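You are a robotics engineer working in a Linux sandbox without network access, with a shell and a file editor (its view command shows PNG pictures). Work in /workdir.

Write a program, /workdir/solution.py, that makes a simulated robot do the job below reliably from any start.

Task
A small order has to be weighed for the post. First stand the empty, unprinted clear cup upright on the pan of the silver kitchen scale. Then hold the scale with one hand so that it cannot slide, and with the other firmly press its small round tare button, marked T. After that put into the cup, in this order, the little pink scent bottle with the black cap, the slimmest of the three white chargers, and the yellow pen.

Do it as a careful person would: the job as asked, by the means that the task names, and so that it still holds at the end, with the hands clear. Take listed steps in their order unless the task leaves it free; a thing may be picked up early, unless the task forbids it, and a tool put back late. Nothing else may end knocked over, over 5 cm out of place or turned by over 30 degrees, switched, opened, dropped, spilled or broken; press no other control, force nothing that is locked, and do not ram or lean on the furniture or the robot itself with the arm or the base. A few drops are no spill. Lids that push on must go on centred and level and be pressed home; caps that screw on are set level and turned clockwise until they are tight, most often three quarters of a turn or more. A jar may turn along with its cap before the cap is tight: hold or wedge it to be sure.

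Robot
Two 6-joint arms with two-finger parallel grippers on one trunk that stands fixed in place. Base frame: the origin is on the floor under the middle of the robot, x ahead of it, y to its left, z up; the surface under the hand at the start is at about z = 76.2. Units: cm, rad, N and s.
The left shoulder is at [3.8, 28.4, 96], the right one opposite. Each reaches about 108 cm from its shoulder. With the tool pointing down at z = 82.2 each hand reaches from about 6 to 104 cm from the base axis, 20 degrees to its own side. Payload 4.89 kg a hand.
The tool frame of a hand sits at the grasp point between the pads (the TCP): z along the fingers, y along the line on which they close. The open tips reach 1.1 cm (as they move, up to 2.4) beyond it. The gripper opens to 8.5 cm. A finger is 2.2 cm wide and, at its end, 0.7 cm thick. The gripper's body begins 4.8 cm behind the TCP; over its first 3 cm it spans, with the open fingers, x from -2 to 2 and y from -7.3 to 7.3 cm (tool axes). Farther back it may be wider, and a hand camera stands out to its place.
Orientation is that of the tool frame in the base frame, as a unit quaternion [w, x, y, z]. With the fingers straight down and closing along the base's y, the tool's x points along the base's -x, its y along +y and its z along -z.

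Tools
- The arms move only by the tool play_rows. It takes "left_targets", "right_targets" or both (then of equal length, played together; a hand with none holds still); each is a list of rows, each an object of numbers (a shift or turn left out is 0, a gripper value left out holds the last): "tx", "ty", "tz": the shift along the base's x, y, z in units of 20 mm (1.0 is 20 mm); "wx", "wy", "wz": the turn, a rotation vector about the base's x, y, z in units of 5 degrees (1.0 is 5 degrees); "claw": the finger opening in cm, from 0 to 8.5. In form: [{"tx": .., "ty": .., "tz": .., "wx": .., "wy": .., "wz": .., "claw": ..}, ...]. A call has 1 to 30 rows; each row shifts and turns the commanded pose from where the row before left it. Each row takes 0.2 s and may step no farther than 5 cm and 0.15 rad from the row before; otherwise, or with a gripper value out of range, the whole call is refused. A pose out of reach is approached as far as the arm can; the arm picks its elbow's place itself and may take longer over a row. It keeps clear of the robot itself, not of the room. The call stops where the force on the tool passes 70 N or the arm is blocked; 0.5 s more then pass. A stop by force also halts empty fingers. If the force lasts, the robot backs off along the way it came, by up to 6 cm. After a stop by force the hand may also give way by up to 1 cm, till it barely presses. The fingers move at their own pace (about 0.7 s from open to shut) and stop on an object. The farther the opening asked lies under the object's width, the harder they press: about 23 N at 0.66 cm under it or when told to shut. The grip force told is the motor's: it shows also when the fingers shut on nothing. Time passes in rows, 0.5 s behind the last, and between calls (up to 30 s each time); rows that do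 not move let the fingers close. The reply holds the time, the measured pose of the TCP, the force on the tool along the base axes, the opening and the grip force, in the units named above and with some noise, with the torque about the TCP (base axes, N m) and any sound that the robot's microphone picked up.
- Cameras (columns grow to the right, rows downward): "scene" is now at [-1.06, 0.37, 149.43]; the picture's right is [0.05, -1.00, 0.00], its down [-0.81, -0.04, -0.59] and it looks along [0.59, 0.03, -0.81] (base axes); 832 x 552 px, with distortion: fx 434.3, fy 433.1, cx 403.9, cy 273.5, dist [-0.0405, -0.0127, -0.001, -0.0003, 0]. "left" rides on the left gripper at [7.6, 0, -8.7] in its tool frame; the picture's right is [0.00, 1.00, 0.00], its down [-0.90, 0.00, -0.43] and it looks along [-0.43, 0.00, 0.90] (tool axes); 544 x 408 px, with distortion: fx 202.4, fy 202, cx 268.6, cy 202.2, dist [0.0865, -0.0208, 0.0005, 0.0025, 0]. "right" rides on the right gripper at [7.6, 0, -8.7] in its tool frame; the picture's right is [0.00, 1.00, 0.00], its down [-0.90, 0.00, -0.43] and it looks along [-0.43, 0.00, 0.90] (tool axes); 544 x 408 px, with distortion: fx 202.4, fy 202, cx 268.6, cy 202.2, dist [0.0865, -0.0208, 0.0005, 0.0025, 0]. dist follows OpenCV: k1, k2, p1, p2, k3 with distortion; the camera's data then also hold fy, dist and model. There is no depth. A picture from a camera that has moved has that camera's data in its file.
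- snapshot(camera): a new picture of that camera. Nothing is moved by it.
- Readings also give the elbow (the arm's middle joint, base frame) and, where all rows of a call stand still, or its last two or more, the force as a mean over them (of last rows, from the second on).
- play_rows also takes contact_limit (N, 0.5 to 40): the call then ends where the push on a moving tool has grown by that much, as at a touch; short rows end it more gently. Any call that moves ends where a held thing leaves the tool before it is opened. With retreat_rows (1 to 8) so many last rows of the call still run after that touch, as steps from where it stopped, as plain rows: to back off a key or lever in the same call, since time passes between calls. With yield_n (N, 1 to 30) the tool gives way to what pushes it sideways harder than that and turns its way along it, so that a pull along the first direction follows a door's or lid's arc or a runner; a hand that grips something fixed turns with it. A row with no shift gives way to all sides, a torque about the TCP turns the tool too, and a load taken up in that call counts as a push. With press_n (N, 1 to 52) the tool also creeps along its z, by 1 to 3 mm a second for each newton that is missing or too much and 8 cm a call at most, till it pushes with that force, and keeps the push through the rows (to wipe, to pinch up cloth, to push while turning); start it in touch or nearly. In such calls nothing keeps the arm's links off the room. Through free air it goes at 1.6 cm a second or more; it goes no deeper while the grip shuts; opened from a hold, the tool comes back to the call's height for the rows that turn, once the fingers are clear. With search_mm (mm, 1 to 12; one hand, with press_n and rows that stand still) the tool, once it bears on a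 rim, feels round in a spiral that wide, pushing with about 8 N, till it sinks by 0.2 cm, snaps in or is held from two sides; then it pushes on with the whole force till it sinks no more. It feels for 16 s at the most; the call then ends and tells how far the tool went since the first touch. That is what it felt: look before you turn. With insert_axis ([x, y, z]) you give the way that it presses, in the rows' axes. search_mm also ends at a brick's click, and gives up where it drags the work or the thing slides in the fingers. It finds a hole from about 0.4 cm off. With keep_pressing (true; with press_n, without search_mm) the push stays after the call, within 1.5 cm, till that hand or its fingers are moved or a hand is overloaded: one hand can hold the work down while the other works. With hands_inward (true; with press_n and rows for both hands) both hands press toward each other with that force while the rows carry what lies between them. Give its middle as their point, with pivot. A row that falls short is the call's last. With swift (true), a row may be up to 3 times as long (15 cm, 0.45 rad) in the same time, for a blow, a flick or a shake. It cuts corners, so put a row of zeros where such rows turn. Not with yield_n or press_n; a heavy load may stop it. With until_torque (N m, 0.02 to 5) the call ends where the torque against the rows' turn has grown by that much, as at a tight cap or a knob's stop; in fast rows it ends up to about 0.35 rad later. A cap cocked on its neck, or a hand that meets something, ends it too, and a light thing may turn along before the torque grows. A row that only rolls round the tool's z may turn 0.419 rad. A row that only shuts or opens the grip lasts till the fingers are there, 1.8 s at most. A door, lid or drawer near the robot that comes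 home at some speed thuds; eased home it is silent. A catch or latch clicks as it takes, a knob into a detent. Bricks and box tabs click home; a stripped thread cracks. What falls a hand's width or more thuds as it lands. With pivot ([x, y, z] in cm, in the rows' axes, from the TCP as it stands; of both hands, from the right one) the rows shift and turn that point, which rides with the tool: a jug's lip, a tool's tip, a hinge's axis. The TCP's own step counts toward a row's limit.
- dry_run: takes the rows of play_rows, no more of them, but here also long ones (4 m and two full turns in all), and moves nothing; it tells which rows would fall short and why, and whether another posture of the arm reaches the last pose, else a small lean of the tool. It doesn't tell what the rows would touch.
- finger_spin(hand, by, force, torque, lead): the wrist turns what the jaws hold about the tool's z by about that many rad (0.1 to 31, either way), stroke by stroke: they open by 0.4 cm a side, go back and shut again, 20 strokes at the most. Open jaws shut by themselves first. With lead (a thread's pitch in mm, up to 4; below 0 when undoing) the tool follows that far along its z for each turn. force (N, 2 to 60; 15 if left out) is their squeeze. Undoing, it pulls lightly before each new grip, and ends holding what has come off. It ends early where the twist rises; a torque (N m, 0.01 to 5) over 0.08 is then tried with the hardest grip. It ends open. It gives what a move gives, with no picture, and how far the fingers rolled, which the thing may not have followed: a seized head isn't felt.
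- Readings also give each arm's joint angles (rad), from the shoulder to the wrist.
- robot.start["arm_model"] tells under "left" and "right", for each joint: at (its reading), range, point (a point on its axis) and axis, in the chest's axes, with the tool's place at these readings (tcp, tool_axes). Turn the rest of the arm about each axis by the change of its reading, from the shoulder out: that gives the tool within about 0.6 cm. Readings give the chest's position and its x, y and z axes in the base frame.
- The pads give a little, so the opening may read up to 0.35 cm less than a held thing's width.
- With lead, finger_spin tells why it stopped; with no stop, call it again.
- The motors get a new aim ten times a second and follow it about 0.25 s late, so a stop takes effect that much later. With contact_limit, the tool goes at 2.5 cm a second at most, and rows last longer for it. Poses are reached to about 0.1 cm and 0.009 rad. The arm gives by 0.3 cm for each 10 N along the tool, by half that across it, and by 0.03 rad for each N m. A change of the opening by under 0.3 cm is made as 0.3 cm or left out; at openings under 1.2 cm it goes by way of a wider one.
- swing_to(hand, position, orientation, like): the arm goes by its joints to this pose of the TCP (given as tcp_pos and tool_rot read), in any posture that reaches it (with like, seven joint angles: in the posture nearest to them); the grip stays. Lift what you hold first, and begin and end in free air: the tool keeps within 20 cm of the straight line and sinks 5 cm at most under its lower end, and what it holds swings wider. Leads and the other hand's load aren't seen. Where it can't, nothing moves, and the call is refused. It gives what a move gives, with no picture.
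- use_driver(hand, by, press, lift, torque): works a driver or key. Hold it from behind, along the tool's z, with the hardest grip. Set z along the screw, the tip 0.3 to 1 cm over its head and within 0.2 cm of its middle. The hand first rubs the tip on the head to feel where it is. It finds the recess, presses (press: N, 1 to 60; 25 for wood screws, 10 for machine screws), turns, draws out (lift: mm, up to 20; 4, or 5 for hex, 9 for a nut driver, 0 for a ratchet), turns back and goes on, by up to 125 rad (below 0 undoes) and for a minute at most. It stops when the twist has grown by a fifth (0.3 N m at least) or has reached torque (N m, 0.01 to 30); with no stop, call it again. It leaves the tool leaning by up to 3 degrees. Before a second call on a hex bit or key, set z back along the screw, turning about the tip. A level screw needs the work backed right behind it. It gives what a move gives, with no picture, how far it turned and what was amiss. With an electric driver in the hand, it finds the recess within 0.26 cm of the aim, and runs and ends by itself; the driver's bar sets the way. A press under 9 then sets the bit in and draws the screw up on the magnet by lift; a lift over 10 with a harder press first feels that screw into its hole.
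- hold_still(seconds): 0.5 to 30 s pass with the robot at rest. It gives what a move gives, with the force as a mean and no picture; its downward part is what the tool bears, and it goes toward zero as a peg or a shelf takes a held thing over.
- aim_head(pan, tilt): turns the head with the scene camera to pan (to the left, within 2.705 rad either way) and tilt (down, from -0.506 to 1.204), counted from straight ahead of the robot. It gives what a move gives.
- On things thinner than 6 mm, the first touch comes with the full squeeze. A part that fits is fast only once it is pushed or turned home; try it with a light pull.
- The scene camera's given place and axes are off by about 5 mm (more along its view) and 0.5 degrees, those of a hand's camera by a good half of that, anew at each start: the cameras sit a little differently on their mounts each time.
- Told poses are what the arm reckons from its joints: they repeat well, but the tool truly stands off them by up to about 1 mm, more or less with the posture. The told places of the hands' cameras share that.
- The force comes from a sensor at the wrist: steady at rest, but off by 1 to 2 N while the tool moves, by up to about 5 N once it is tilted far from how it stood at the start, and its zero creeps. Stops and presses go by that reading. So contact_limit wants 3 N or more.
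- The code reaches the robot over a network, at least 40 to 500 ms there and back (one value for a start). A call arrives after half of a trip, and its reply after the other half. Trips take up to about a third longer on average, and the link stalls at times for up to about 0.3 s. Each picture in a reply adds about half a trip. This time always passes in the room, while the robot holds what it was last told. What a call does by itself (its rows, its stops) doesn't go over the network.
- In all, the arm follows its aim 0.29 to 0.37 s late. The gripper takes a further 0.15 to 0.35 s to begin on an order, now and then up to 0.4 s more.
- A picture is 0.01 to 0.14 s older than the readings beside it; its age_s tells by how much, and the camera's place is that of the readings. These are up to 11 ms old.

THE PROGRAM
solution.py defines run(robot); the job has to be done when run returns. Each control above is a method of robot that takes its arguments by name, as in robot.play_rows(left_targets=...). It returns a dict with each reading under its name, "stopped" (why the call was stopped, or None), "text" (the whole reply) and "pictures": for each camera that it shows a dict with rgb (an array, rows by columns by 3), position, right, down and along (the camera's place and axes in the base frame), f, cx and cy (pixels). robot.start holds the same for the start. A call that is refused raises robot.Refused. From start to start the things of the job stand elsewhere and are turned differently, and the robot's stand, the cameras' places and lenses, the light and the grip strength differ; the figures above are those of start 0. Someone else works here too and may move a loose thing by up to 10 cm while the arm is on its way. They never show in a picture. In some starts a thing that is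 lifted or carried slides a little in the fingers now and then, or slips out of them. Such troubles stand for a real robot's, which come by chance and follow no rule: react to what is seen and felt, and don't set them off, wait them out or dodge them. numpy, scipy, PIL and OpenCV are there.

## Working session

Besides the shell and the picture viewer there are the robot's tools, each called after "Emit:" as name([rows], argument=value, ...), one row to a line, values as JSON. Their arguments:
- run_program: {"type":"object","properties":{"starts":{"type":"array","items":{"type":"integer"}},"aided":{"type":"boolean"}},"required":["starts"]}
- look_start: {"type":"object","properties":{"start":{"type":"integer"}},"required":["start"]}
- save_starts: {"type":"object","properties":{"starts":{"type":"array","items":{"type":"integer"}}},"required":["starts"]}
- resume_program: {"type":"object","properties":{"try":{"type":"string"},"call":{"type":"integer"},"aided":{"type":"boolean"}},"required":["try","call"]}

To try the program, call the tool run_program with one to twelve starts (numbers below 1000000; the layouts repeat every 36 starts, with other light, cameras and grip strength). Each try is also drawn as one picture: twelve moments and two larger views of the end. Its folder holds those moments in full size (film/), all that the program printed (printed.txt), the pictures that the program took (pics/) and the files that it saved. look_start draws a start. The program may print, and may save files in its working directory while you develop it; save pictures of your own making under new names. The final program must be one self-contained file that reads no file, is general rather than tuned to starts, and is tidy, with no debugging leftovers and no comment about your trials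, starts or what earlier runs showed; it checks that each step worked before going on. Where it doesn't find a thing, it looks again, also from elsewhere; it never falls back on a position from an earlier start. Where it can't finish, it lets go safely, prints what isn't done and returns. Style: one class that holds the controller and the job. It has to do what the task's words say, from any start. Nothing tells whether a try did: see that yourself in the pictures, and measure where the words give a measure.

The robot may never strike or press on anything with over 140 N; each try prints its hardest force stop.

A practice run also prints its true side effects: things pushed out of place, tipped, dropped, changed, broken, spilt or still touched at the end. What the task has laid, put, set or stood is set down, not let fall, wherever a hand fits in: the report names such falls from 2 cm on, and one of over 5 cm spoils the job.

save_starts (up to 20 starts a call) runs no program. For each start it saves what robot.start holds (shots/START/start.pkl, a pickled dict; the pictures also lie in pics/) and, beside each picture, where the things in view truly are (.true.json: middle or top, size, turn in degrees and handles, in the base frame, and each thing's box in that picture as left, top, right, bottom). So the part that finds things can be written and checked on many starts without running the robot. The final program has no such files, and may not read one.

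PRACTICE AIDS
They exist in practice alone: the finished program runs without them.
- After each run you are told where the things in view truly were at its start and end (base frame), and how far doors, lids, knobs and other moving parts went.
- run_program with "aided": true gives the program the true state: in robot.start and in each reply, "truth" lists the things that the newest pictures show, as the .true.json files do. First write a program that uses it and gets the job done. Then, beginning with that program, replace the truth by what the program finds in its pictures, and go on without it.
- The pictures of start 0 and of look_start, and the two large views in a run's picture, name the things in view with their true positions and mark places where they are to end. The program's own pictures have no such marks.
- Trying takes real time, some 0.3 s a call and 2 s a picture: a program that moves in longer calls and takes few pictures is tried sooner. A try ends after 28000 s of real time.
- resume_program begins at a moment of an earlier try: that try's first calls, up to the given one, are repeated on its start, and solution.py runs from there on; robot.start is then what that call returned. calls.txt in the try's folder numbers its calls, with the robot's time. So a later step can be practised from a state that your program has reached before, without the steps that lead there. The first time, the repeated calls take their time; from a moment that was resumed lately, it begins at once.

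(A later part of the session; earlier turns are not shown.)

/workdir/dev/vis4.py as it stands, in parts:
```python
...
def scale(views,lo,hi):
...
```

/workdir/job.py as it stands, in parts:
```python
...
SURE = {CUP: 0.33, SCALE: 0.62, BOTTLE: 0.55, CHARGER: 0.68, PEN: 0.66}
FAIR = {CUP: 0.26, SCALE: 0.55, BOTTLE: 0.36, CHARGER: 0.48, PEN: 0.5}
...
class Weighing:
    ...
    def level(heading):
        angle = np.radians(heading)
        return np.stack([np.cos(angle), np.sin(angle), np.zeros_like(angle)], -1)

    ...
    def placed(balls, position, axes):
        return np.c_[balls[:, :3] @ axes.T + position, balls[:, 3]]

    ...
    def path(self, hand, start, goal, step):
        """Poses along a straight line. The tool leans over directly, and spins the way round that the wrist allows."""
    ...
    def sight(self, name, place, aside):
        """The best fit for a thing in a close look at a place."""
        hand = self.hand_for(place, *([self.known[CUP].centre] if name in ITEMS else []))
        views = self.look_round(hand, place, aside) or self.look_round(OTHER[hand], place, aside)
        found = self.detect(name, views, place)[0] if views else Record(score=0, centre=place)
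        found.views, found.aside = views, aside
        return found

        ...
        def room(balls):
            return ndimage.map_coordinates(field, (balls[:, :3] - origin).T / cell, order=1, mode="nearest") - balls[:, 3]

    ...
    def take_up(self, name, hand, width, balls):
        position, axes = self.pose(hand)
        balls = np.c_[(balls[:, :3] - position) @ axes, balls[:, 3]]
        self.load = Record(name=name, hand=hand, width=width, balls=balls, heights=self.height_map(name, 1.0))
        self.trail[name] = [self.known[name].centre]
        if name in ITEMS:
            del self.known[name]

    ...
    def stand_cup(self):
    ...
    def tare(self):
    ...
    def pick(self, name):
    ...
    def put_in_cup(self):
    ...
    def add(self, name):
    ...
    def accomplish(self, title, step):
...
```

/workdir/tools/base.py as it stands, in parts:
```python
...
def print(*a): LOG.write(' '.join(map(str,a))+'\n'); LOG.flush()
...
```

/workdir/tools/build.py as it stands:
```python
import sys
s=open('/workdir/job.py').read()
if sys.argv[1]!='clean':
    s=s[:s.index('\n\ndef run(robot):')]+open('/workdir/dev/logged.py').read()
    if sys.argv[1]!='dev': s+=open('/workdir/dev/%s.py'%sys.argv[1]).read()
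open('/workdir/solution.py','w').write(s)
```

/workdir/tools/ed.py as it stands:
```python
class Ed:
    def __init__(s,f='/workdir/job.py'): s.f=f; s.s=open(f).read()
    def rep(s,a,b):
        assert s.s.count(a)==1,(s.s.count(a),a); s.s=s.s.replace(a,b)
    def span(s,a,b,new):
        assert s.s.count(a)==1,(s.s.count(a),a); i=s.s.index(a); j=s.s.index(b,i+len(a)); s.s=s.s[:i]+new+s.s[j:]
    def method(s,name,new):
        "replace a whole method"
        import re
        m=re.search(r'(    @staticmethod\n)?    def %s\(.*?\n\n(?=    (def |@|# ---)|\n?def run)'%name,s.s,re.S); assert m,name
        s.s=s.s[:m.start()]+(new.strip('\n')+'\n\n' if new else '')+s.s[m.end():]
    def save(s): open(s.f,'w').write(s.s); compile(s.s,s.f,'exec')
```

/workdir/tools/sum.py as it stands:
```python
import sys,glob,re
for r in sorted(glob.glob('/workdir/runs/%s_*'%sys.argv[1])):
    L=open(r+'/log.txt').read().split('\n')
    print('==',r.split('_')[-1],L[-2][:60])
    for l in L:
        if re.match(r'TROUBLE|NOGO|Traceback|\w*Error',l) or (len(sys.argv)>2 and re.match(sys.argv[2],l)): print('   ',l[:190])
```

```bash
cd /workdir && python tools/sum.py 025 'RELEASE|DISPLAY' ; grep -n -B25 -A60 TROUBLE runs/025_start1205/log.txt | grep -v snap | cut -c1-200
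```

```text
== start1132 END t 472.1 cpu 181.45
    DISPLAY 3 max 0.44 width [3.85 3.8 3.85] diff 
    DISPLAY 3 max 0.34 width [2.85 2.85 2.85] diff 0.4
    RELEASE [1.03 -0.56 -0.78] z [0.43 -0.25 -0.87] spot [1.3 -0.75] fall 3.77
    DISPLAY 3 max 0.36 width [3.95 3.9 3.9] diff 0.55
    RELEASE [-1.35 0.76 2.03] z [-0.0 -0.0 -1.0] spot [-1.3 0.75] fall 12.92
    DISPLAY 3 max 0.45 width [3.8 3.7 3.8] diff 0.14
    RELEASE [1.24 1.71 1.49] z [0.48 -0.13 -0.87] spot [1.05 1.82] fall 0.0
    DISPLAY 2 max 0.4 width [4.0 3.9] diff 0.2
== start1134 END t 594.5 cpu 224.9
    DISPLAY 2 max 0.29 width [3.75 3.8] diff 
    DISPLAY 3 max 0.23 width [2.8 2.75 2.75] diff 0.44
    RELEASE [1.07 -0.46 -0.7] z [0.43 -0.25 -0.87] spot [1.3 -0.75] fall 3.63
    DISPLAY 3 max 0.24 width [3.95 3.9 3.85] diff 0.5
    RELEASE [-1.28 0.68 2.01] z [-0.0 -0.0 -1.0] spot [-1.3 0.75] fall 13.09
    DISPLAY 3 max 0.32 width [3.75 3.7 3.7] diff 0.15
    RELEASE [1.38 1.64 1.78] z [0.43 -0.25 -0.87] spot [1.05 1.82] fall 0.0
    DISPLAY 3 max 0.27 width [2.8 3.8 3.75] diff 0.14
== start1135 END t 502.1 cpu 195.49
    DISPLAY 3 max 0.37 width [3.8 3.85 3.8] diff 
    DISPLAY 3 max 0.37 width [2.85 2.8 2.75] diff 0.33
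    RELEASE [1.05 -0.53 -0.78] z [0.43 -0.25 -0.87] spot [1.3 -0.75] fall 3.88
    DISPLAY 3 max 0.36 width [3.95 3.95 3.9] diff 0.4
    RELEASE [-1.34 0.69 2.06] z [-0.0 -0.0 -1.0] spot [-1.3 0.75] fall 12.11
    DISPLAY 3 max 0.42 width [3.75 3.7 3.7] diff 0.14
    RELEASE [0.42 2.02 1.88] z [0.55 -0.15 -0.82] spot [1.05 1.82] fall 0.0
    DISPLAY 3 max 0.41 width [3.95 3.9 3.95] diff 0.2
== start1136 END t 585.5 cpu 194.89
    DISPLAY 1 max 0.38 width [3.95] diff 
    DISPLAY 1 max 0.38 width [2.85] diff 0.51
    RELEASE [0.63 -1.06 -0.8] z [0.25 -0.43 -0.87] spot [0.75 -1.3] fall 3.58
    DISPLAY 1 max 0.37 width [4.0] diff 0.53
    TROUBLE RuntimeError('the slim white charger slipped out of the fingers')
    RELEASE [-0.77 1.22 2.01] z [-0.0 -0.0 -1.0] spot [-0.75 1.3] fall 12.91
    DISPLAY 1 max 0.4 width [3.8] diff 0.18
    RELEASE [2.0 0.7 1.69] z [0.35 -0.35 -0.87] spot [1.82 1.05] fall 0.0
    DISPLAY 1 max 0.43 width [4.0] diff 0.22
== start1137 END t 670.6 cpu 274.43
    DISPLAY 5 max 0.3 width [3.8 3.85 3.85 3.8 3.7] diff 
    DISPLAY 2 max 0.3 width [2.8 2.75] diff 0.47
    RELEASE [1.04 -0.53 -0.76] z [0.43 -0.25 -0.87] spot [1.3 -0.75] fall 3.74
    DISPLAY 3 max 0.31 width [3.9 3.95 3.65] diff 0.44
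    RELEASE [-1.34 0.68 2.06] z [-0.0 -0.0 -1.0] spot [-1.3 0.75] fall 12.96
    DISPLAY 2 max 0.28 width [3.8 3.75] diff 0.11
    RELEASE [0.65 1.85 1.81] z [0.24 -0.24 -0.94] spot [1.05 1.82] fall 0.0
    DISPLAY 5 max 0.39 width [4.55 0.2 3.85 3.65 3.8] diff 0.43
== start1138 END t 538.6 cpu 221.51
    DISPLAY 2 max 0.29 width [3.8 3.8] diff 
    DISPLAY 2 max 0.27 width [2.75 2.8] diff 0.48
    RELEASE [0.68 -1.07 -0.78] z [0.25 -0.43 -0.87] spot [0.75 -1.3] fall 3.57
    DISPLAY 4 max 0.27 width [4.0 4.0 4.0 4.0] diff 0.48
    RELEASE [-0.76 1.35 2.03] z [-0.0 -0.0 -1.0] spot [-0.75 1.3] fall 13.05
    DISPLAY 5 max 0.35 width [3.7 3.75 3.7 3.7 3.7] diff 0.11
    RELEASE [1.19 1.28 1.72] z [0.41 -0.41 -0.82] spot [1.82 1.05] fall 0.0
    RELEASE [-1.42 -1.61 1.72] z [0.43 -0.25 -0.87] spot [-1.82 -1.05] fall 0.0
    DISPLAY 4 max 0.37 width [3.9 3.8 3.85 3.75] diff 0.13
== start1139 END t 606.3 cpu 231.06
    TROUBLE RuntimeError('the clear cup slipped out of the fingers')
    DISPLAY 3 max 0.4 width [3.9 3.8 3.75] diff 
    DISPLAY 3 max 0.34 width [2.85 2.85 2.85] diff 0.4
    RELEASE [1.02 -0.56 -0.79] z [0.43 -0.25 -0.87] spot [1.3 -0.75] fall 3.44
    DISPLAY 3 max 0.36 width [4.05 3.95 3.95] diff 0.47
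    RELEASE [-1.34 0.75 2.03] z [-0.0 -0.0 -1.0] spot [-1.3 0.75] fall 12.67
    DISPLAY 3 max 0.44 width [3.85 3.85 3.75] diff 0.17
    RELEASE [0.41 1.57 1.71] z [0.5 -0.29 -0.82] spot [1.05 1.82] fall 0.0
    DISPLAY 3 max 0.4 width [4.0 4.0 3.85] diff 0.18
== start1140 END t 468.5 cpu 181.02
    DISPLAY 3 max 0.47 width [3.8 3.85 3.8] diff 
    DISPLAY 3 max 0.45 width [2.85 2.8 2.8] diff 0.48
    RELEASE [1.02 -0.54 -0.78] z [0.43 -0.25 -0.87] spot [1.3 -0.75] fall 3.86
    DISPLAY 3 max 0.48 width [3.95 3.85 3.9] diff 0.48
    RELEASE [-1.35 0.71 2.05] z [-0.0 -0.0 -1.0] spot [-1.3 0.75] fall 12.74
    DISPLAY 3 max 0.48 width [3.8 3.85 3.8] diff 0.14
    RELEASE [1.34 1.64 1.67] z [0.43 -0.25 -0.87] spot [1.05 1.82] fall 0.0
    DISPLAY 3 max 0.54 width [3.95 3.9 3.75] diff 0.21
== start1141 END t 497.4 cpu 183.64
    DISPLAY 3 max 0.49 width [3.8 3.8 3.85] diff 
    DISPLAY 3 max 0.39 width [2.9 2.9 2.85] diff 0.49
    RELEASE [1.12 -0.58 -0.77] z [0.43 -0.25 -0.87] spot [1.3 -0.75] fall 3.44
    DISPLAY 3 max 0.37 width [4.0 4.0 3.9] diff 0.52
    RELEASE [-1.34 0.76 2.02] z [-0.0 -0.0 -1.0] spot [-1.3 0.75] fall 13.19
    DISPLAY 3 max 0.51 width [3.7 3.65 3.8] diff 0.16
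    RELEASE [0.78 1.59 1.83] z [0.3 -0.17 -0.94] spot [1.05 1.82] fall 0.0
    DISPLAY 3 max 0.46 width [4.0 4.0 3.8] diff 0.21
== start1205 END t 597.8 cpu 229.96
    DISPLAY 1 max 0.34 width [3.9] diff 
    DISPLAY 1 max 0.36 width [2.85] diff 0.6
    RELEASE [0.99 -0.65 -0.77] z [0.43 -0.25 -0.87] spot [1.3 -0.75] fall 3.84
    TROUBLE RuntimeError('the pink scent bottle slipped out of the fingers')
    RELEASE [-0.03 -1.51 -0.51] z [-0.0 -0.64 -0.77] spot [-0.0 -1.5] fall 4.34
    DISPLAY 3 max 0.34 width [3.9 4.0 4.65] diff 0.46
    RELEASE [-2.03 1.14 2.33] z [0.22 -0.13 -0.97] spot [-1.82 1.05] fall 13.32
    DISPLAY 2 max 0.37 width [3.8 3.7] diff 0.16
    RELEASE [1.24 1.71 1.49] z [0.43 -0.25 -0.87] spot [1.05 1.82] fall 0.0
    DISPLAY 3 max 0.48 width [3.7 2.85 3.9] diff 0.17
122-DISPLAY 1 max 0.36 width [2.85] diff 0.6
123-STEP put the pink scent bottle into the cup
124-go r [48.0 -52.0 112.0] [-0.0 0.01 -1.0] e0.09 F [0.4 0.7 -0.6] w 8.52 t 194.8 
126-DETECT pink scent bottle 12 0.78 [82.2 42.97 79.59] [-0.01 -0.03 1.0]
127-go l [74.21 37.87 105.0] [0.32 0.0 -0.95] e0.12 F [0.1 0.0 -0.4] w 8.47 t 209.4 
129-go l [74.13 43.87 105.0] [0.32 0.0 -0.95] e0.04 F [0.3 -0.6 0.2] w 8.47 t 212.0 
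131-go l [69.17 40.8 105.0] [0.32 0.01 -0.95] e0.12 F [0.6 -0.1 0.1] w 8.47 t 213.5 
133-DETECT pink scent bottle 3 0.83 [82.29 42.94 79.41] [-0.02 -0.01 1.0]
134-PLAN cost 1.01
135-GRASP pink scent bottle 0.83 [82.29 42.94 79.41] [-0.02 -0.01 1.0] -> [81.45 43.44 84.72] z [0.47 -0.34 -0.81] y [0.62 0.79 0.02] w 2.5 cost 1.01
136-go l [81.2 43.27 105.0] [0.47 -0.34 -0.81] e0.05 F [-0.2 -1.1 -0.1] w 4.39 t 228.5 
137-go l [81.2 43.27 96.72] [0.47 -0.35 -0.81] e0.07 F [1.1 -0.8 0.6] w 4.39 t 230.0 
138-go l [81.36 43.38 89.22] [0.47 -0.35 -0.81] e0.11 F [0.5 -1.0 0.2] w 4.39 t 233.8 
140-HOVER 0.78 [82.16 42.91 79.5]
141-go l [81.25 43.36 88.22] [0.47 -0.35 -0.81] e0.11 F [0.3 -1.0 0.3] w 4.39 t 235.7 
142-go l [81.32 43.41 84.72] [0.47 -0.35 -0.81] e0.12 F [0.7 -1.1 -0.1] w 4.39 t 238.0 
143-grip left 0 2.52 32.0 [0.8, -1.2, 0.0]
144-go l [81.15 43.32 88.78] [0.47 -0.35 -0.81] e0.07 F [0.0 -0.6 -0.7] w 2.52 t 241.5 
145-RELEASE [0.99 -0.65 -0.77] z [0.43 -0.25 -0.87] spot [1.3 -0.75] fall 3.84
146-go l [81.18 43.31 109.48] [0.47 -0.34 -0.81] e0.44 F [0.5 -0.5 -0.6] w 0.0 t 244.3 stopped in row 7 (left hand): the held thing left the tool; the commanded pose is now the measured one
147:TROUBLE RuntimeError('the pink scent bottle slipped out of the fingers')
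148-go r [48.0 -52.0 112.0] [-0.0 -0.0 -1.0] e0.07 F [0.1 0.1 0.0] w 8.52 t 245.5 
149-go l [48.0 52.0 112.0] [0.0 -0.0 -1.0] e0.09 F [0.1 0.2 0.2] w 0.0 t 248.2 
150-STEP put the pink scent bottle into the cup
152-      TRUTH pink scent bottle [82.1 42.9 79.2] -> [81.3 42.1 78.5] -64.0 66
154-go l [72.74 38.18 105.0] [0.31 0.01 -0.95] e0.04 F [0.7 -0.6 0.5] w 8.52 t 251.7 
156-go l [72.63 44.18 105.0] [0.31 0.0 -0.95] e0.07 F [0.5 -0.7 0.3] w 8.52 t 253.2 
158-go l [67.68 41.09 105.0] [0.32 0.01 -0.95] e0.05 F [0.5 0.1 0.2] w 8.52 t 254.7 
160-DETECT pink scent bottle 3 0.81 [81.4 42.12 78.57] [-0.79 0.48 0.39]
161-PLAN cost 1.26
162-GRASP pink scent bottle 0.81 [81.4 42.12 78.57] [-0.79 0.48 0.39] -> [77.98 44.53 81.63] z [0.18 -0.3 -0.94] y [0.44 0.87 -0.19] w 2.5 cost 1.26
163-go l [77.98 44.53 105.0] [0.17 -0.3 -0.94] e0.05 F [0.5 -0.5 0.0] w 4.39 t 275.4 
164-go l [77.98 44.53 93.63] [0.17 -0.3 -0.94] e0.08 F [0.6 -0.4 0.4] w 4.39 t 277.1 
165-go l [77.98 44.53 86.13] [0.17 -0.3 -0.94] e0.05 F [-0.2 -0.7 0.4] w 4.39 t 280.9 
167-HOVER 0.71 [81.4 42.12 78.58]
168-go l [77.97 44.53 85.13] [0.17 -0.3 -0.94] e0.02 F [0.0 -0.4 0.5] w 4.39 t 282.9 
169-go l [77.97 44.53 81.63] [0.17 -0.3 -0.94] e0.07 F [0.5 -0.5 0.2] w 4.39 t 285.4 
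170-grip left 0 2.48 31.6 [0.8, -0.4, 0.5]
171-go l [78.0 44.55 85.56] [0.17 -0.3 -0.94] e0.05 F [0.6 -0.1 -0.7] w 2.48 t 289.1 
172-RELEASE [-0.03 -1.51 -0.51] z [-0.0 -0.64 -0.77] spot [-0.0 -1.5] fall 4.34
173-go l [77.98 44.54 106.12] [0.18 -0.29 -0.94] e0.03 F [-0.1 -0.5 -0.5] w 2.48 t 292.2 
174-go l [72.13 2.86 106.12] [0.18 -0.29 -0.94] e0.06 F [0.5 -0.2 0.2] w 2.48 t 297.0 
175-go l [72.27 -20.83 103.01] [0.0 -0.64 -0.77] e0.07 F [0.2 -0.4 -0.6] w 2.48 t 301.4 
176-go l [72.27 -8.83 103.01] [-0.0 -0.64 -0.76] e0.05 F [-0.2 -0.9 -0.5] w 2.48 t 303.7 
178-TRACK clear cup 0.34 0.43 [72.32 -18.98 91.91]
179-go l [72.29 -20.48 103.01] [0.0 -0.64 -0.77] e0.07 F [0.2 -1.0 -0.3] w 2.48 t 306.1 
180-go l [72.29 -20.48 91.4] [0.0 -0.64 -0.77] e0.07 F [-0.3 -0.8 0.2] w 2.48 t 311.6 
181-grip left 3.28 3.31 0.0 [-0.2, -0.7, 0.5]
182-go l [72.35 -20.44 97.4] [0.0 -0.64 -0.77] e0.05 F [-0.3 -0.9 -0.3] w 3.31 t 315.1 
183-go l [72.37 -20.46 105.0] [0.0 -0.64 -0.77] e0.02 F [0.2 -0.5 0.3] w 3.31 t 316.6 
184-go l [48.0 52.0 112.0] [-0.0 -0.0 -1.0] e0.08 F [-0.2 0.1 0.3] w 8.47 t 321.5 
185-go r [67.74 -10.46 105.0] [0.32 0.13 -0.94] e0.06 F [-0.5 -0.4 -0.8] w 8.52 t 324.9 
187-      TRUTH plain clear cup [72.3 -19.4 84.7] -> [72.2 -18.8 84.7] 141.0 0
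188-      TRUTH pink scent bottle [81.3 42.1 78.5] -> [72.5 -18.2 81.6] 72.0 27
189-go r [70.08 -15.99 105.0] [0.33 0.15 -0.93] e0.02 F [0.2 -0.3 -0.7] w 8.52 t 327.6 
191-go r [64.3 -15.18 105.0] [0.32 0.13 -0.94] e0.04 F [0.2 0.0 -1.0] w 8.52 t 329.1 
193-DETECT scale 3 0.77 [73.43 -17.97 78.0] [-0.78 0.63 0.0] | 0.57 [101.04 -9.54 78.0] [-0.7 -0.72 -0.0] | 0.49 [69.56 -22.77 78.0] [-0.78 0.63 0.0]
194-DETECT clear cup 3 0.60 [72.27 -18.74 91.85]  | 0.13 [80.26 -13.54 91.32]  | 0.12 [67.55 -17.15 89.65] 
195-DISPLAY 3 max 0.34 width [3.9 4.0 4.65] diff 0.46
196-DETECT pink scent bottle 3 0.24 [73.07 -17.84 81.73] [0.01 0.36 0.93]
197-STEP put the slim white charger into the cup
198-go r [48.0 -52.0 112.0] [-0.0 0.0 -1.0] e0.05 F [0.3 0.4 -0.6] w 8.52 t 347.1 
200-DETECT slim white charger 12 0.78 [71.79 20.93 80.07] [-0.72 -0.7 0.0] | 0.28 [91.26 16.65 81.83] [-0.55 -0.84 -0.06] | 0.27 [102.63 -5.91 78.4] [-0.57 0.82 -0.0]
201-go l [64.88 17.89 105.0] [0.24 -0.07 -0.97] e0.11 F [-0.1 -0.2 -0.1] w 8.47 t 371.7 
203-go l [66.71 23.61 105.0] [0.24 -0.08 -0.97] e0.04 F [0.2 -0.6 0.2] w 8.47 t 373.2 
205-go l [61.04 22.28 105.0] [0.24 -0.08 -0.97] e0.07 F [0.3 -0.5 -0.3] w 8.47 t 374.9 
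207-DETECT slim white charger 3 0.59 [72.29 20.74 79.35] [-0.75 -0.66 0.01] | 0.15 [77.04 13.12 81.57] [-0.14 0.1 0.99]
```

```bash
cd /workdir && awk '/24[0-9]\.[0-9]/' runs/025_start1205/calls.txt | head; printf 'def run(robot):\n    robot.hold_still(seconds=1)\n' > solution.py; grep -n -B12 -A6 TROUBLE runs/025_start1139/log.txt runs/025_start1136/log.txt | grep -v snap | cut -c19-220
```

```text
119 240.0 s play_rows
120 241.5 s play_rows
121 241.9 s dry_run
122 244.3 s play_rows
123 245.5 s play_rows
124 248.2 s play_rows
125 248.3 s snapshot
126 248.7 s snapshot
127 249.2 s dry_run
/log.txt-53-go r [32.47 -38.32 105.0] [-0.04 -0.11 -0.99] e0.02 F [-1.4 -0.2 -0.2] w 3.99 t 79.3 
/log.txt-54-go r [32.47 -38.32 94.9] [-0.03 -0.1 -0.99] e0.07 F [0.2 0.0 0.7] w 3.96 t 80.9 
/log.txt-56-TRACK clear cup 0.1 0.85 [31.14 -42.98 89.9]
/log.txt-57-go r [32.41 -38.24 93.4] [-0.03 -0.1 -0.99] e0.06 F [-0.4 0.1 0.1] w 3.99 t 82.4 
/log.txt-58-go r [32.41 -38.24 88.9] [-0.03 -0.1 -0.99] e0.05 F [-0.1 0.4 0.2] w 3.96 t 85.0 
/log.txt-60-TRACK clear cup 0.06 0.7 [31.15 -42.92 89.9]
/log.txt-61-grip right 0 0.36 24.5 [-0.5, 0.4, 0.9]
/log.txt-62-go r [32.37 -38.27 91.05] [-0.03 -0.1 -0.99] e0.04 F [-0.4 -0.1 -0.3] w 0.36 t 88.7 
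/log.txt-63-go r [35.87 -20.78 93.05] [-0.03 -0.11 -0.99] e0.15 F [-1.5 -0.4 -0.7] w 0.27 t 92.5 
/log.txt-64-go r [33.38 14.7 93.05] [-0.03 -0.11 -0.99] e3.27 F [-0.3 0.2 0.7] w 0.0 t 98.7 stopped in row 28 (right hand): the held thing left the tool; the commanded pose is now the measured one
/log.txt:65:TROUBLE RuntimeError('the clear cup slipped out of the fingers')
/log.txt-66-go l [48.0 52.0 112.0] [0.01 0.0 -1.0] e0.04 F [0.4 0.2 -0.1] w 8.52 t 99.7 
/log.txt-67-go r [33.8 11.46 105.0] [-0.02 -0.11 -0.99] e0.05 F [-0.6 0.0 0.4] w 0.0 t 101.5 
/log.txt-68-go r [48.0 -52.0 112.0] [0.0 -0.0 -1.0] e0.11 F [-0.7 0.3 0.5] w 0.0 t 105.8 
/log.txt-69-STEP stand the cup on the scale
/log.txt-70-go l [27.42 5.08 105.0] [-0.01 0.01 -1.0] e0.10 F [0.2 0.9 -0.5] w 8.52 t 109.6 

/log.txt-180-PLAN cost 3.53
/log.txt-181-GRASP slim white charger 0.86 [60.62 29.18 79.63] [-1.0 0.0 -0.0] -> [59.82 29.18 80.93] z [0.0 0.0 -1.0] y [-1.0 0.0 0.0] w 6.0 cost 3.53
/log.txt-182-go l [59.82 29.18 105.0] [0.0 -0.0 -1.0] e0.09 F [-0.1 -0.2 -0.2] w 7.14 t 350.4 
/log.txt-183-go l [59.82 29.18 92.93] [0.0 -0.0 -1.0] e0.13 F [0.4 -0.1 0.0] w 7.14 t 352.3 
/log.txt-184-go l [59.82 29.18 85.43] [0.0 -0.0 -1.0] e0.06 F [0.1 -0.3 0.8] w 7.14 t 356.4 
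/log.txt-186-HOVER 0.84 [60.51 29.18 79.77]
/log.txt-187-go l [59.71 29.19 84.43] [0.0 -0.0 -1.0] e0.08 F [0.2 0.4 0.2] w 7.14 t 358.9 
/log.txt-188-go l [59.71 29.19 80.23] [0.01 -0.0 -1.0] e0.49 F [-0.1 0.1 1.1] w 7.14 t 361.6 touch
/log.txt-189-go l [59.75 29.15 81.05] [0.0 -0.0 -1.0] e0.15 F [0.1 0.1 -0.1] w 7.14 t 362.8 
/log.txt-190-grip left 0 6.01 20.3 [0.2, 0.0, 0.0]
/log.txt-191-go l [59.62 29.17 85.03] [0.0 -0.0 -1.0] e0.03 F [0.2 -0.1 -0.2] w 4.91 t 366.5 stopped in row 3 (left hand): the held thing left the tool; the commanded pose is now the measured one
/log.txt:192:TROUBLE RuntimeError('the slim white charger slipped out of the fingers')
/log.txt-193-go r [48.0 -52.0 112.0] [-0.0 -0.0 -1.0] e0.07 F [0.1 0.6 -0.6] w 8.5 t 367.8 
/log.txt-194-go l [59.64 29.15 105.0] [0.0 -0.0 -1.0] e0.04 F [-0.2 -0.1 0.3] w 0.0 t 370.2 
/log.txt-195-go l [48.0 52.0 112.0] [0.0 -0.0 -1.0] e0.04 F [-0.3 -0.2 -0.1] w 0.0 t 373.9 
/log.txt-196-STEP put the slim white charger into the cup
```

View /workdir/runs/025_start1139/film.png

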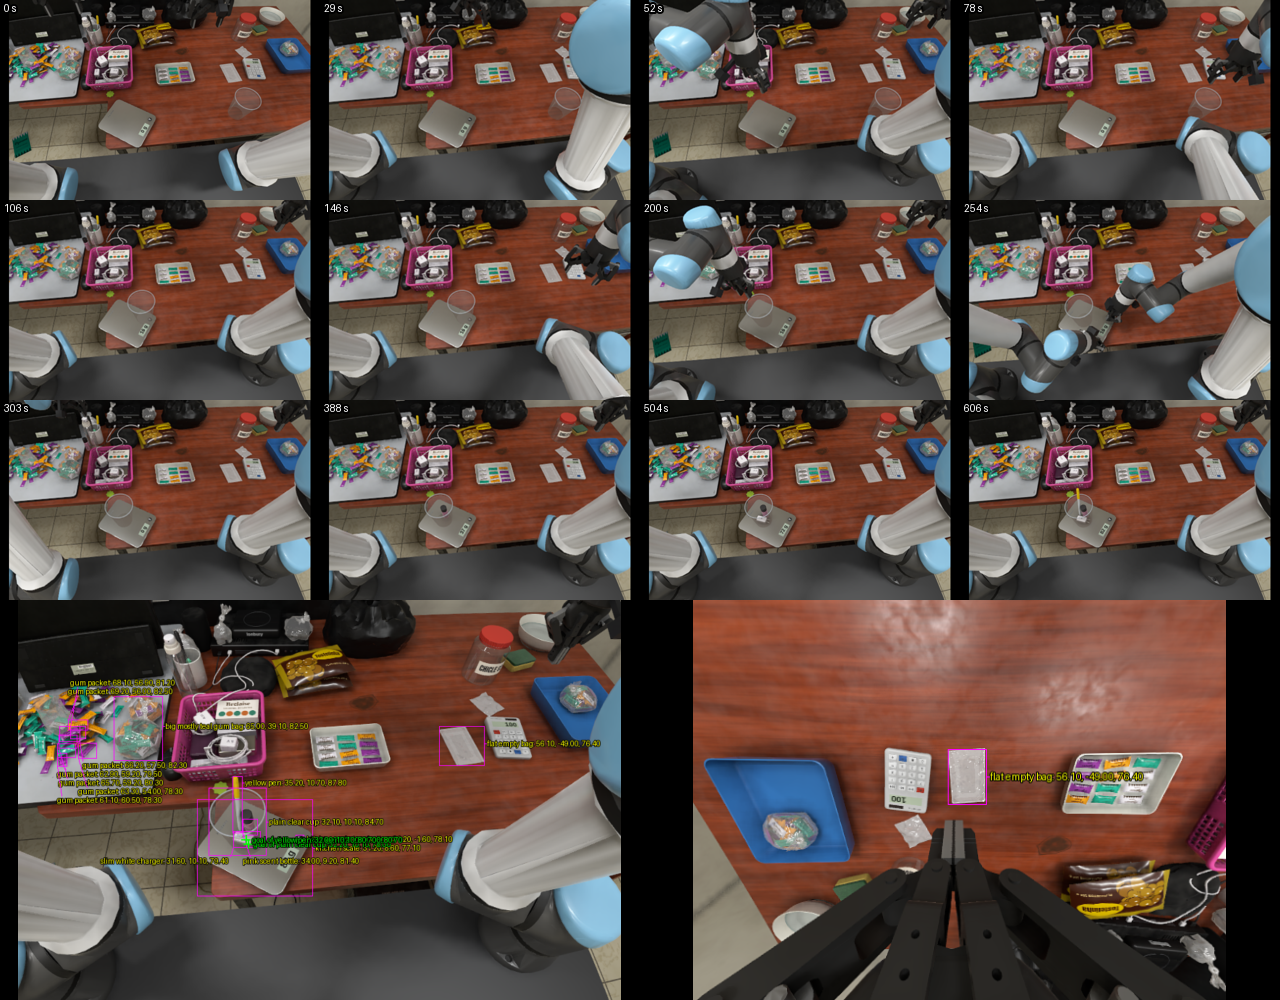

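Emit:
resume_program(try="runs/025_start1205", call=125, aided=true)

```text
start 1205: the program ran to its end; ended at 250 s after 1 calls; force stops 0; side effects: scent vial/cap was dropped, not set down; picture: runs/026_start1205/film.png
truly, at the start (base frame, cm): plain clear cup middle [96.5, -48.7, 82.9], turned 147.0 degrees; kitchen scale pan top [72.1, -19.3, 78.0], turned 141.0 degrees; kitchen scale middle [73.3, -17.9, 77.1], turned 141.0 degrees; kitchen scale tare button middle [74.4, -7.8, 78.1], slid to -0.0 (shut 0.0, open 0.2); pink scent bottle middle [82.1, 42.9, 79.2], turned -45.0 degrees; slim white charger middle [71.1, 20.4, 79.6], turned -135.0 degrees; yellow pen middle [93.8, 44.2, 84.4], turned -46.0 degrees
truly, at the end (base frame, cm): plain clear cup middle [72.3, -19.4, 84.7], turned 142.0 degrees; kitchen scale pan top [72.1, -19.3, 78.0], turned 141.0 degrees; kitchen scale middle [73.3, -17.9, 77.1], turned 141.0 degrees; kitchen scale tare button middle [74.4, -7.8, 78.1], slid to -0.0 (shut 0.0, open 0.2); pink scent bottle middle [81.3, 42.1, 78.5], turned -64.0 degrees; slim white charger middle [71.1, 20.4, 79.6], turned -135.0 degrees; yellow pen middle [93.8, 44.2, 84.4], turned -46.0 degrees; part filled bag middle [52.8, 56.7, 82.4]; gum packet middle [52.0, 48.6, 82.3], turned -17.0 degrees; gum packet middle [55.2, 49.7, 82.5], turned -27.0 degrees; gum packet middle [53.5, 50.2, 82.0], turned -145.0 degrees; gum packet middle [48.8, 52.3, 80.7], turned -75.0 degrees; gum packet middle [53.8, 49.5, 81.2], turned -175.0 degrees; gum packet middle [51.7, 56.1, 80.9], turned 115.0 degrees; gum packet middle [50.5, 49.5, 80.3], turned 163.0 degrees; gum packet middle [58.5, 50.9, 81.9], turned -165.0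 degrees
truly, parts that move: kitchen scale tare button slides from 0 (shut) to 2 (open) mm: -0 at the start, -0 to -0 on the way, -0 at the end; spray button slides from 0 (shut) to 6 (open) mm: -0 at the start, -0 to -0 on the way, -0 at the end
```

```bash
cd /workdir && grep -h -A2 PRESS runs/025_start113[25]/log.txt | cut -c1-220; grep -n -B3 -A3 "press" runs/025_start1135/calls.txt | head; ls runs/025_start1135 runs/025_start1135/film; awk 'length>120' job.py | wc -l; awk 'length>120 {print FILENAME":"NR": "length}' job.py
```

```text
PRESS left 14 [33.67 0.61 80.62] [-2.4 2.7 15.1] [0.4 0.0 -0.2] None
go r [45.36 1.9 98.03] [-0.38 0.14 -0.91] e0.12 F [-1.0 -1.1 1.3] w 0.0 t 148.1 
go r [45.43 2.01 88.9] [-0.38 0.14 -0.91] e0.05 F [-0.5 -0.6 1.7] w 0.0 t 149.9 
--
PRESS right 22 [45.26 1.74 80.54] [-1.3 2.5 14.5] [-5.5 -3.7 23.5] None
go r [45.26 1.74 98.03] [-0.38 0.14 -0.91] e0.76 F [-1.1 -1.0 1.2] w 0.0 t 158.3 
go r [48.0 -52.0 112.0] [0.0 0.01 -1.0] e0.12 F [-0.2 0.2 0.1] w 0.0 t 163.9 
--
PRESS left 14 [33.1 26.77 80.6] [-3.6 -0.8 14.5] [0.0 0.0 -0.1] None
go r [24.79 18.16 97.76] [0.31 0.26 -0.91] e0.11 F [-0.2 0.8 1.4] w 0.0 t 150.6 
go r [24.83 18.27 88.9] [0.31 0.26 -0.91] e0.06 F [-0.6 0.6 1.7] w 0.0 t 152.3 
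--
PRESS right 22 [24.91 18.17 80.59] [-3.2 -0.5 14.1] [-0.8 -3.2 21.1] None
go r [24.91 18.17 97.76] [0.31 0.26 -0.91] e0.97 F [-0.4 1.2 1.2] w 0.0 t 160.9 
go r [48.0 -52.0 112.0] [0.0 0.01 -1.0] e0.05 F [0.3 0.3 0.1] w 0.0 t 165.5 
runs/025_start1135:
calls.txt
film
film.png
log.txt
pics
printed.txt
snaps.pkl
solution.py

runs/025_start1135/film:
00_0s.png
01_23s.png
02_44s.png
03_66s.png
04_96s.png
05_131s.png
06_176s.png
07_214s.png
08_266s.png
09_337s.png
10_424s.png
11_502s.png
6
job.py:446: 122
job.py:729: 121
job.py:867: 122
job.py:1014: 122
job.py:1130: 124
job.py:1257: 125
```

```bash
cd /workdir && for n in 446 729 867 1014 1130 1257; do sed -n "$((n-3)),$((n+3))p" job.py; echo ....; done; python -m pyflakes job.py 2>&1 | head; python - <<'E'
import re
s=open('/workdir/job.py').read()
for n in re.findall(r'def (\w+)',s)+re.findall(r'^([A-Z_]+)\b',s,re.M)+re.findall(r'self\.(\w+) =',s):
    if len(re.findall(r'\b%s\b'%n,s))<2: print('unused',n)
E
```

```text
            sight, eye = self.unit(axes @ [-0.2, 0, 1]), axes @ HAND_CAMERA
            middle = place + sight * (height + eye[2] - place[2]) / sight[2] - eye + [ahead, 0, 0]
            inward = -SIDE[hand] * axes[:, 1]
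            legs = [(hand, middle + shift, axes) for shift in (5 * inward, -inward, 2 * inward - 5 * self.level(heading))]
            if all(self.arm(*leg).fits for leg in legs) and self.can_go(legs, WIDE_OPEN):
                break
        else:
....
        for place in self.places(name):
            if place is None:
                best = max(sightings, key=lambda found: found.score)
                if best.score >= FAIR[name] and (found := self.sight(name, best.centre, best.aside)).score >= FAIR[name]:
                    self.known[name] = found
                    return found
                continue
....
        origin = np.r_[WORK_AREA[0] + corner * cell, TABLE]

        def room(balls):
            return ndimage.map_coordinates(field, (balls[:, :3] - origin).T / cell, order=1, mode="nearest") - balls[:, 3]

        return room

....
        return self.on_scale(place) - axes @ [-np.sign(axes[2, 0]), 0, self.tip(0)]

    def touch_options(self, hand, place):
        """Ways to lay the finger tips on a place, with the hand's body high enough to clear what lies round the scale."""
        rim = self.known[CUP].centre
        for heading, tilt in itertools.product(range(0, 360, 20), (5, 15, 24, -15, -25, -33)):
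            axes = self.facing(heading, tilt)
....
                continue
            balls = self.hand_balls(grasp.claw)
            margin = np.interp(balls[:, 2], (-6, -1, 1.5), (2.5, 0.7, 0.25))
            gaps = np.min([room(self.placed(balls, grasp.position + lift * grasp.exit, axes)) for lift in (0, 3, 7, 12)], 0)
            shortfall = np.maximum(margin - gaps, 0) / np.sqrt(margin + 0.5)
            grasp.cost += 3 * shortfall.max()**2 + 0.3 * (shortfall**2).sum() + too_low + 0.1 * abs(arms[0].twist)
            wrist = np.array(arms[0].joints[1:])[:, 1::-1] - WORK_AREA[0, ::-1]
....
            self.bring_over_cup(above, plan.axes)
            short = self.feel(hand, self.known[CUP].centre + plan.offset - 0.2 * UP * (plan.fall < 0.1), force=3)
            self.spots_in_cup.append(plan.spot)
            if short < 0.6 or plan.fall + short < min(3.3 + 0.6 * attempt, 4.5) or (attempt >= 3 and short < plan.entry - 1):
                self.let_go(0.8, max(6, plan.entry - 4))
                return
            self.move(hand, self.known[CUP].centre + above, step=1.5)
....
python3.13: No module named pyflakes
unused __init__
unused run
```

```bash
cd /workdir && cat > /tmp/e.py <<'E'
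import sys; sys.path.insert(0,'/workdir/tools')
from ed import Ed
e=Ed()
e.rep('''            legs = [(hand, middle + shift, axes) for shift in (5 * inward, -inward, 2 * inward - 5 * self.level(heading))]
''','''            shifts = 5 * inward, -inward, 2 * inward - 5 * self.level(heading)
            legs = [(hand, middle + shift, axes) for shift in shifts]
''')
e.rep('''                best = max(sightings, key=lambda found: found.score)
                if best.score >= FAIR[name] and (found := self.sight(name, best.centre, best.aside)).score >= FAIR[name]:
                    self.known[name] = found
                    return found
                continue
''','''                found = max(sightings, key=lambda sighting: sighting.score)
                if found.score >= FAIR[name]:
                    found = self.sight(name, found.centre, found.aside)
                if found.score >= FAIR[name]:
                    self.known[name] = found
                    return found
                continue
''')
e.rep('''        """Places where a thing may be, the likeliest first."""''','''        """Places where a thing may be, the likeliest first; None asks to settle for the best sighting so far."""''')
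e.rep('''            return ndimage.map_coordinates(field, (balls[:, :3] - origin).T / cell, order=1, mode="nearest") - balls[:, 3]
''','''            index = (balls[:, :3] - origin).T / cell
            return ndimage.map_coordinates(field, index, order=1, mode="nearest") - balls[:, 3]
''')
e.rep('''Ways to lay the finger tips on a place, with the hand's body high enough to clear what lies round the scale.''','''Ways to lay the finger tips on a place, with the hand's body high enough to clear what lies about.''')
e.rep('''            gaps = np.min([room(self.placed(balls, grasp.position + lift * grasp.exit, axes)) for lift in (0, 3, 7, 12)], 0)
''','''            stations = [grasp.position + lift * grasp.exit for lift in (0, 3, 7, 12)]
            gaps = np.min([room(self.placed(balls, station, axes)) for station in stations], 0)
''')
e.rep('''            if short < 0.6 or plan.fall + short < min(3.3 + 0.6 * attempt, 4.5) or (attempt >= 3 and short < plan.entry - 1):
''','''            deep = short < 0.6 or plan.fall + short < min(3.3 + 0.6 * attempt, 4.5)
            if deep or (attempt >= 3 and short < plan.entry - 1):
''')
e.rep('''    def put_in_cup(self):
''','''    def put_in_cup(self):
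        """Lower the load into the cup and let go; where it meets something on the way, another spot is tried."""
''')
e.rep('''    def stand_cup(self):
''','''    def stand_cup(self):
        """Take the cup by its wall and stand it on the middle of the pan."""
''')
e.rep('''    def tare(self):
''','''    def tare(self):
        """Hold the scale down with one hand, press the button with the other, and read the display."""
''')
e.rep('''    def pick(self, name):
''','''    def pick(self, name):
        """Find an item, grasp it and lift it clear of its place."""
''')
e.rep('''    def add(self, name):
''','''    def add(self, name):
        """Put an item into the cup, unless it has already slipped into it."""
''')
e.rep('''    def accomplish(self, title, step):
''','''    def accomplish(self, title, step):
        """Try a step until it has worked; tells whether it did."""
''')
e.rep('''    def take_up(self, name, hand, width, balls):
''','''    def take_up(self, name, hand, width, balls):
        """Note that a hand holds a thing, and how the thing lies in it."""
''')
e.rep('''        self.mount = {camera: np.zeros(6) for camera in robot.start["pictures"]}
        self.gain = {}
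        self.album = []
        self.scene = None
        self.clouds = []
        self.known = {}
        self.trail = {name: [] for name in SURE}
        self.dead_ends = []
        self.failed_grasps = []
        self.spots_in_cup = []
        self.untared = None
        self.reading = None
        self.load = None
''','''        self.mount = {camera: np.zeros(6) for camera in robot.start["pictures"]}  # each camera's shift and turn
        self.gain = {}  # each camera's white balance
        self.album = []  # the hands' views of the whole table
        self.scene = None  # the head's view of the whole table
        self.clouds = []  # surface points, from each close look
        self.known = {}  # the pose in which each thing was last seen
        self.trail = {name: [] for name in SURE}  # where each thing left the fingers, and where it was taken
        self.dead_ends = []  # poses that a hand did not get to
        self.failed_grasps = []
        self.spots_in_cup = []  # where items were let down
        self.untared = None  # the display before taring
        self.reading = None  # the display after the last finished step
        self.load = None  # what a hand holds
''')
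e.save()
E
python /tmp/e.py && awk 'length>120 {print FILENAME":"NR": "length}' job.py; python tools/build.py clean && cmp job.py solution.py && grep -n -i "truth\|start [0-9]\|trial\|practice\|open(" solution.py; cp job.py dev/job_clean1.py
```

```text
(no output)
```

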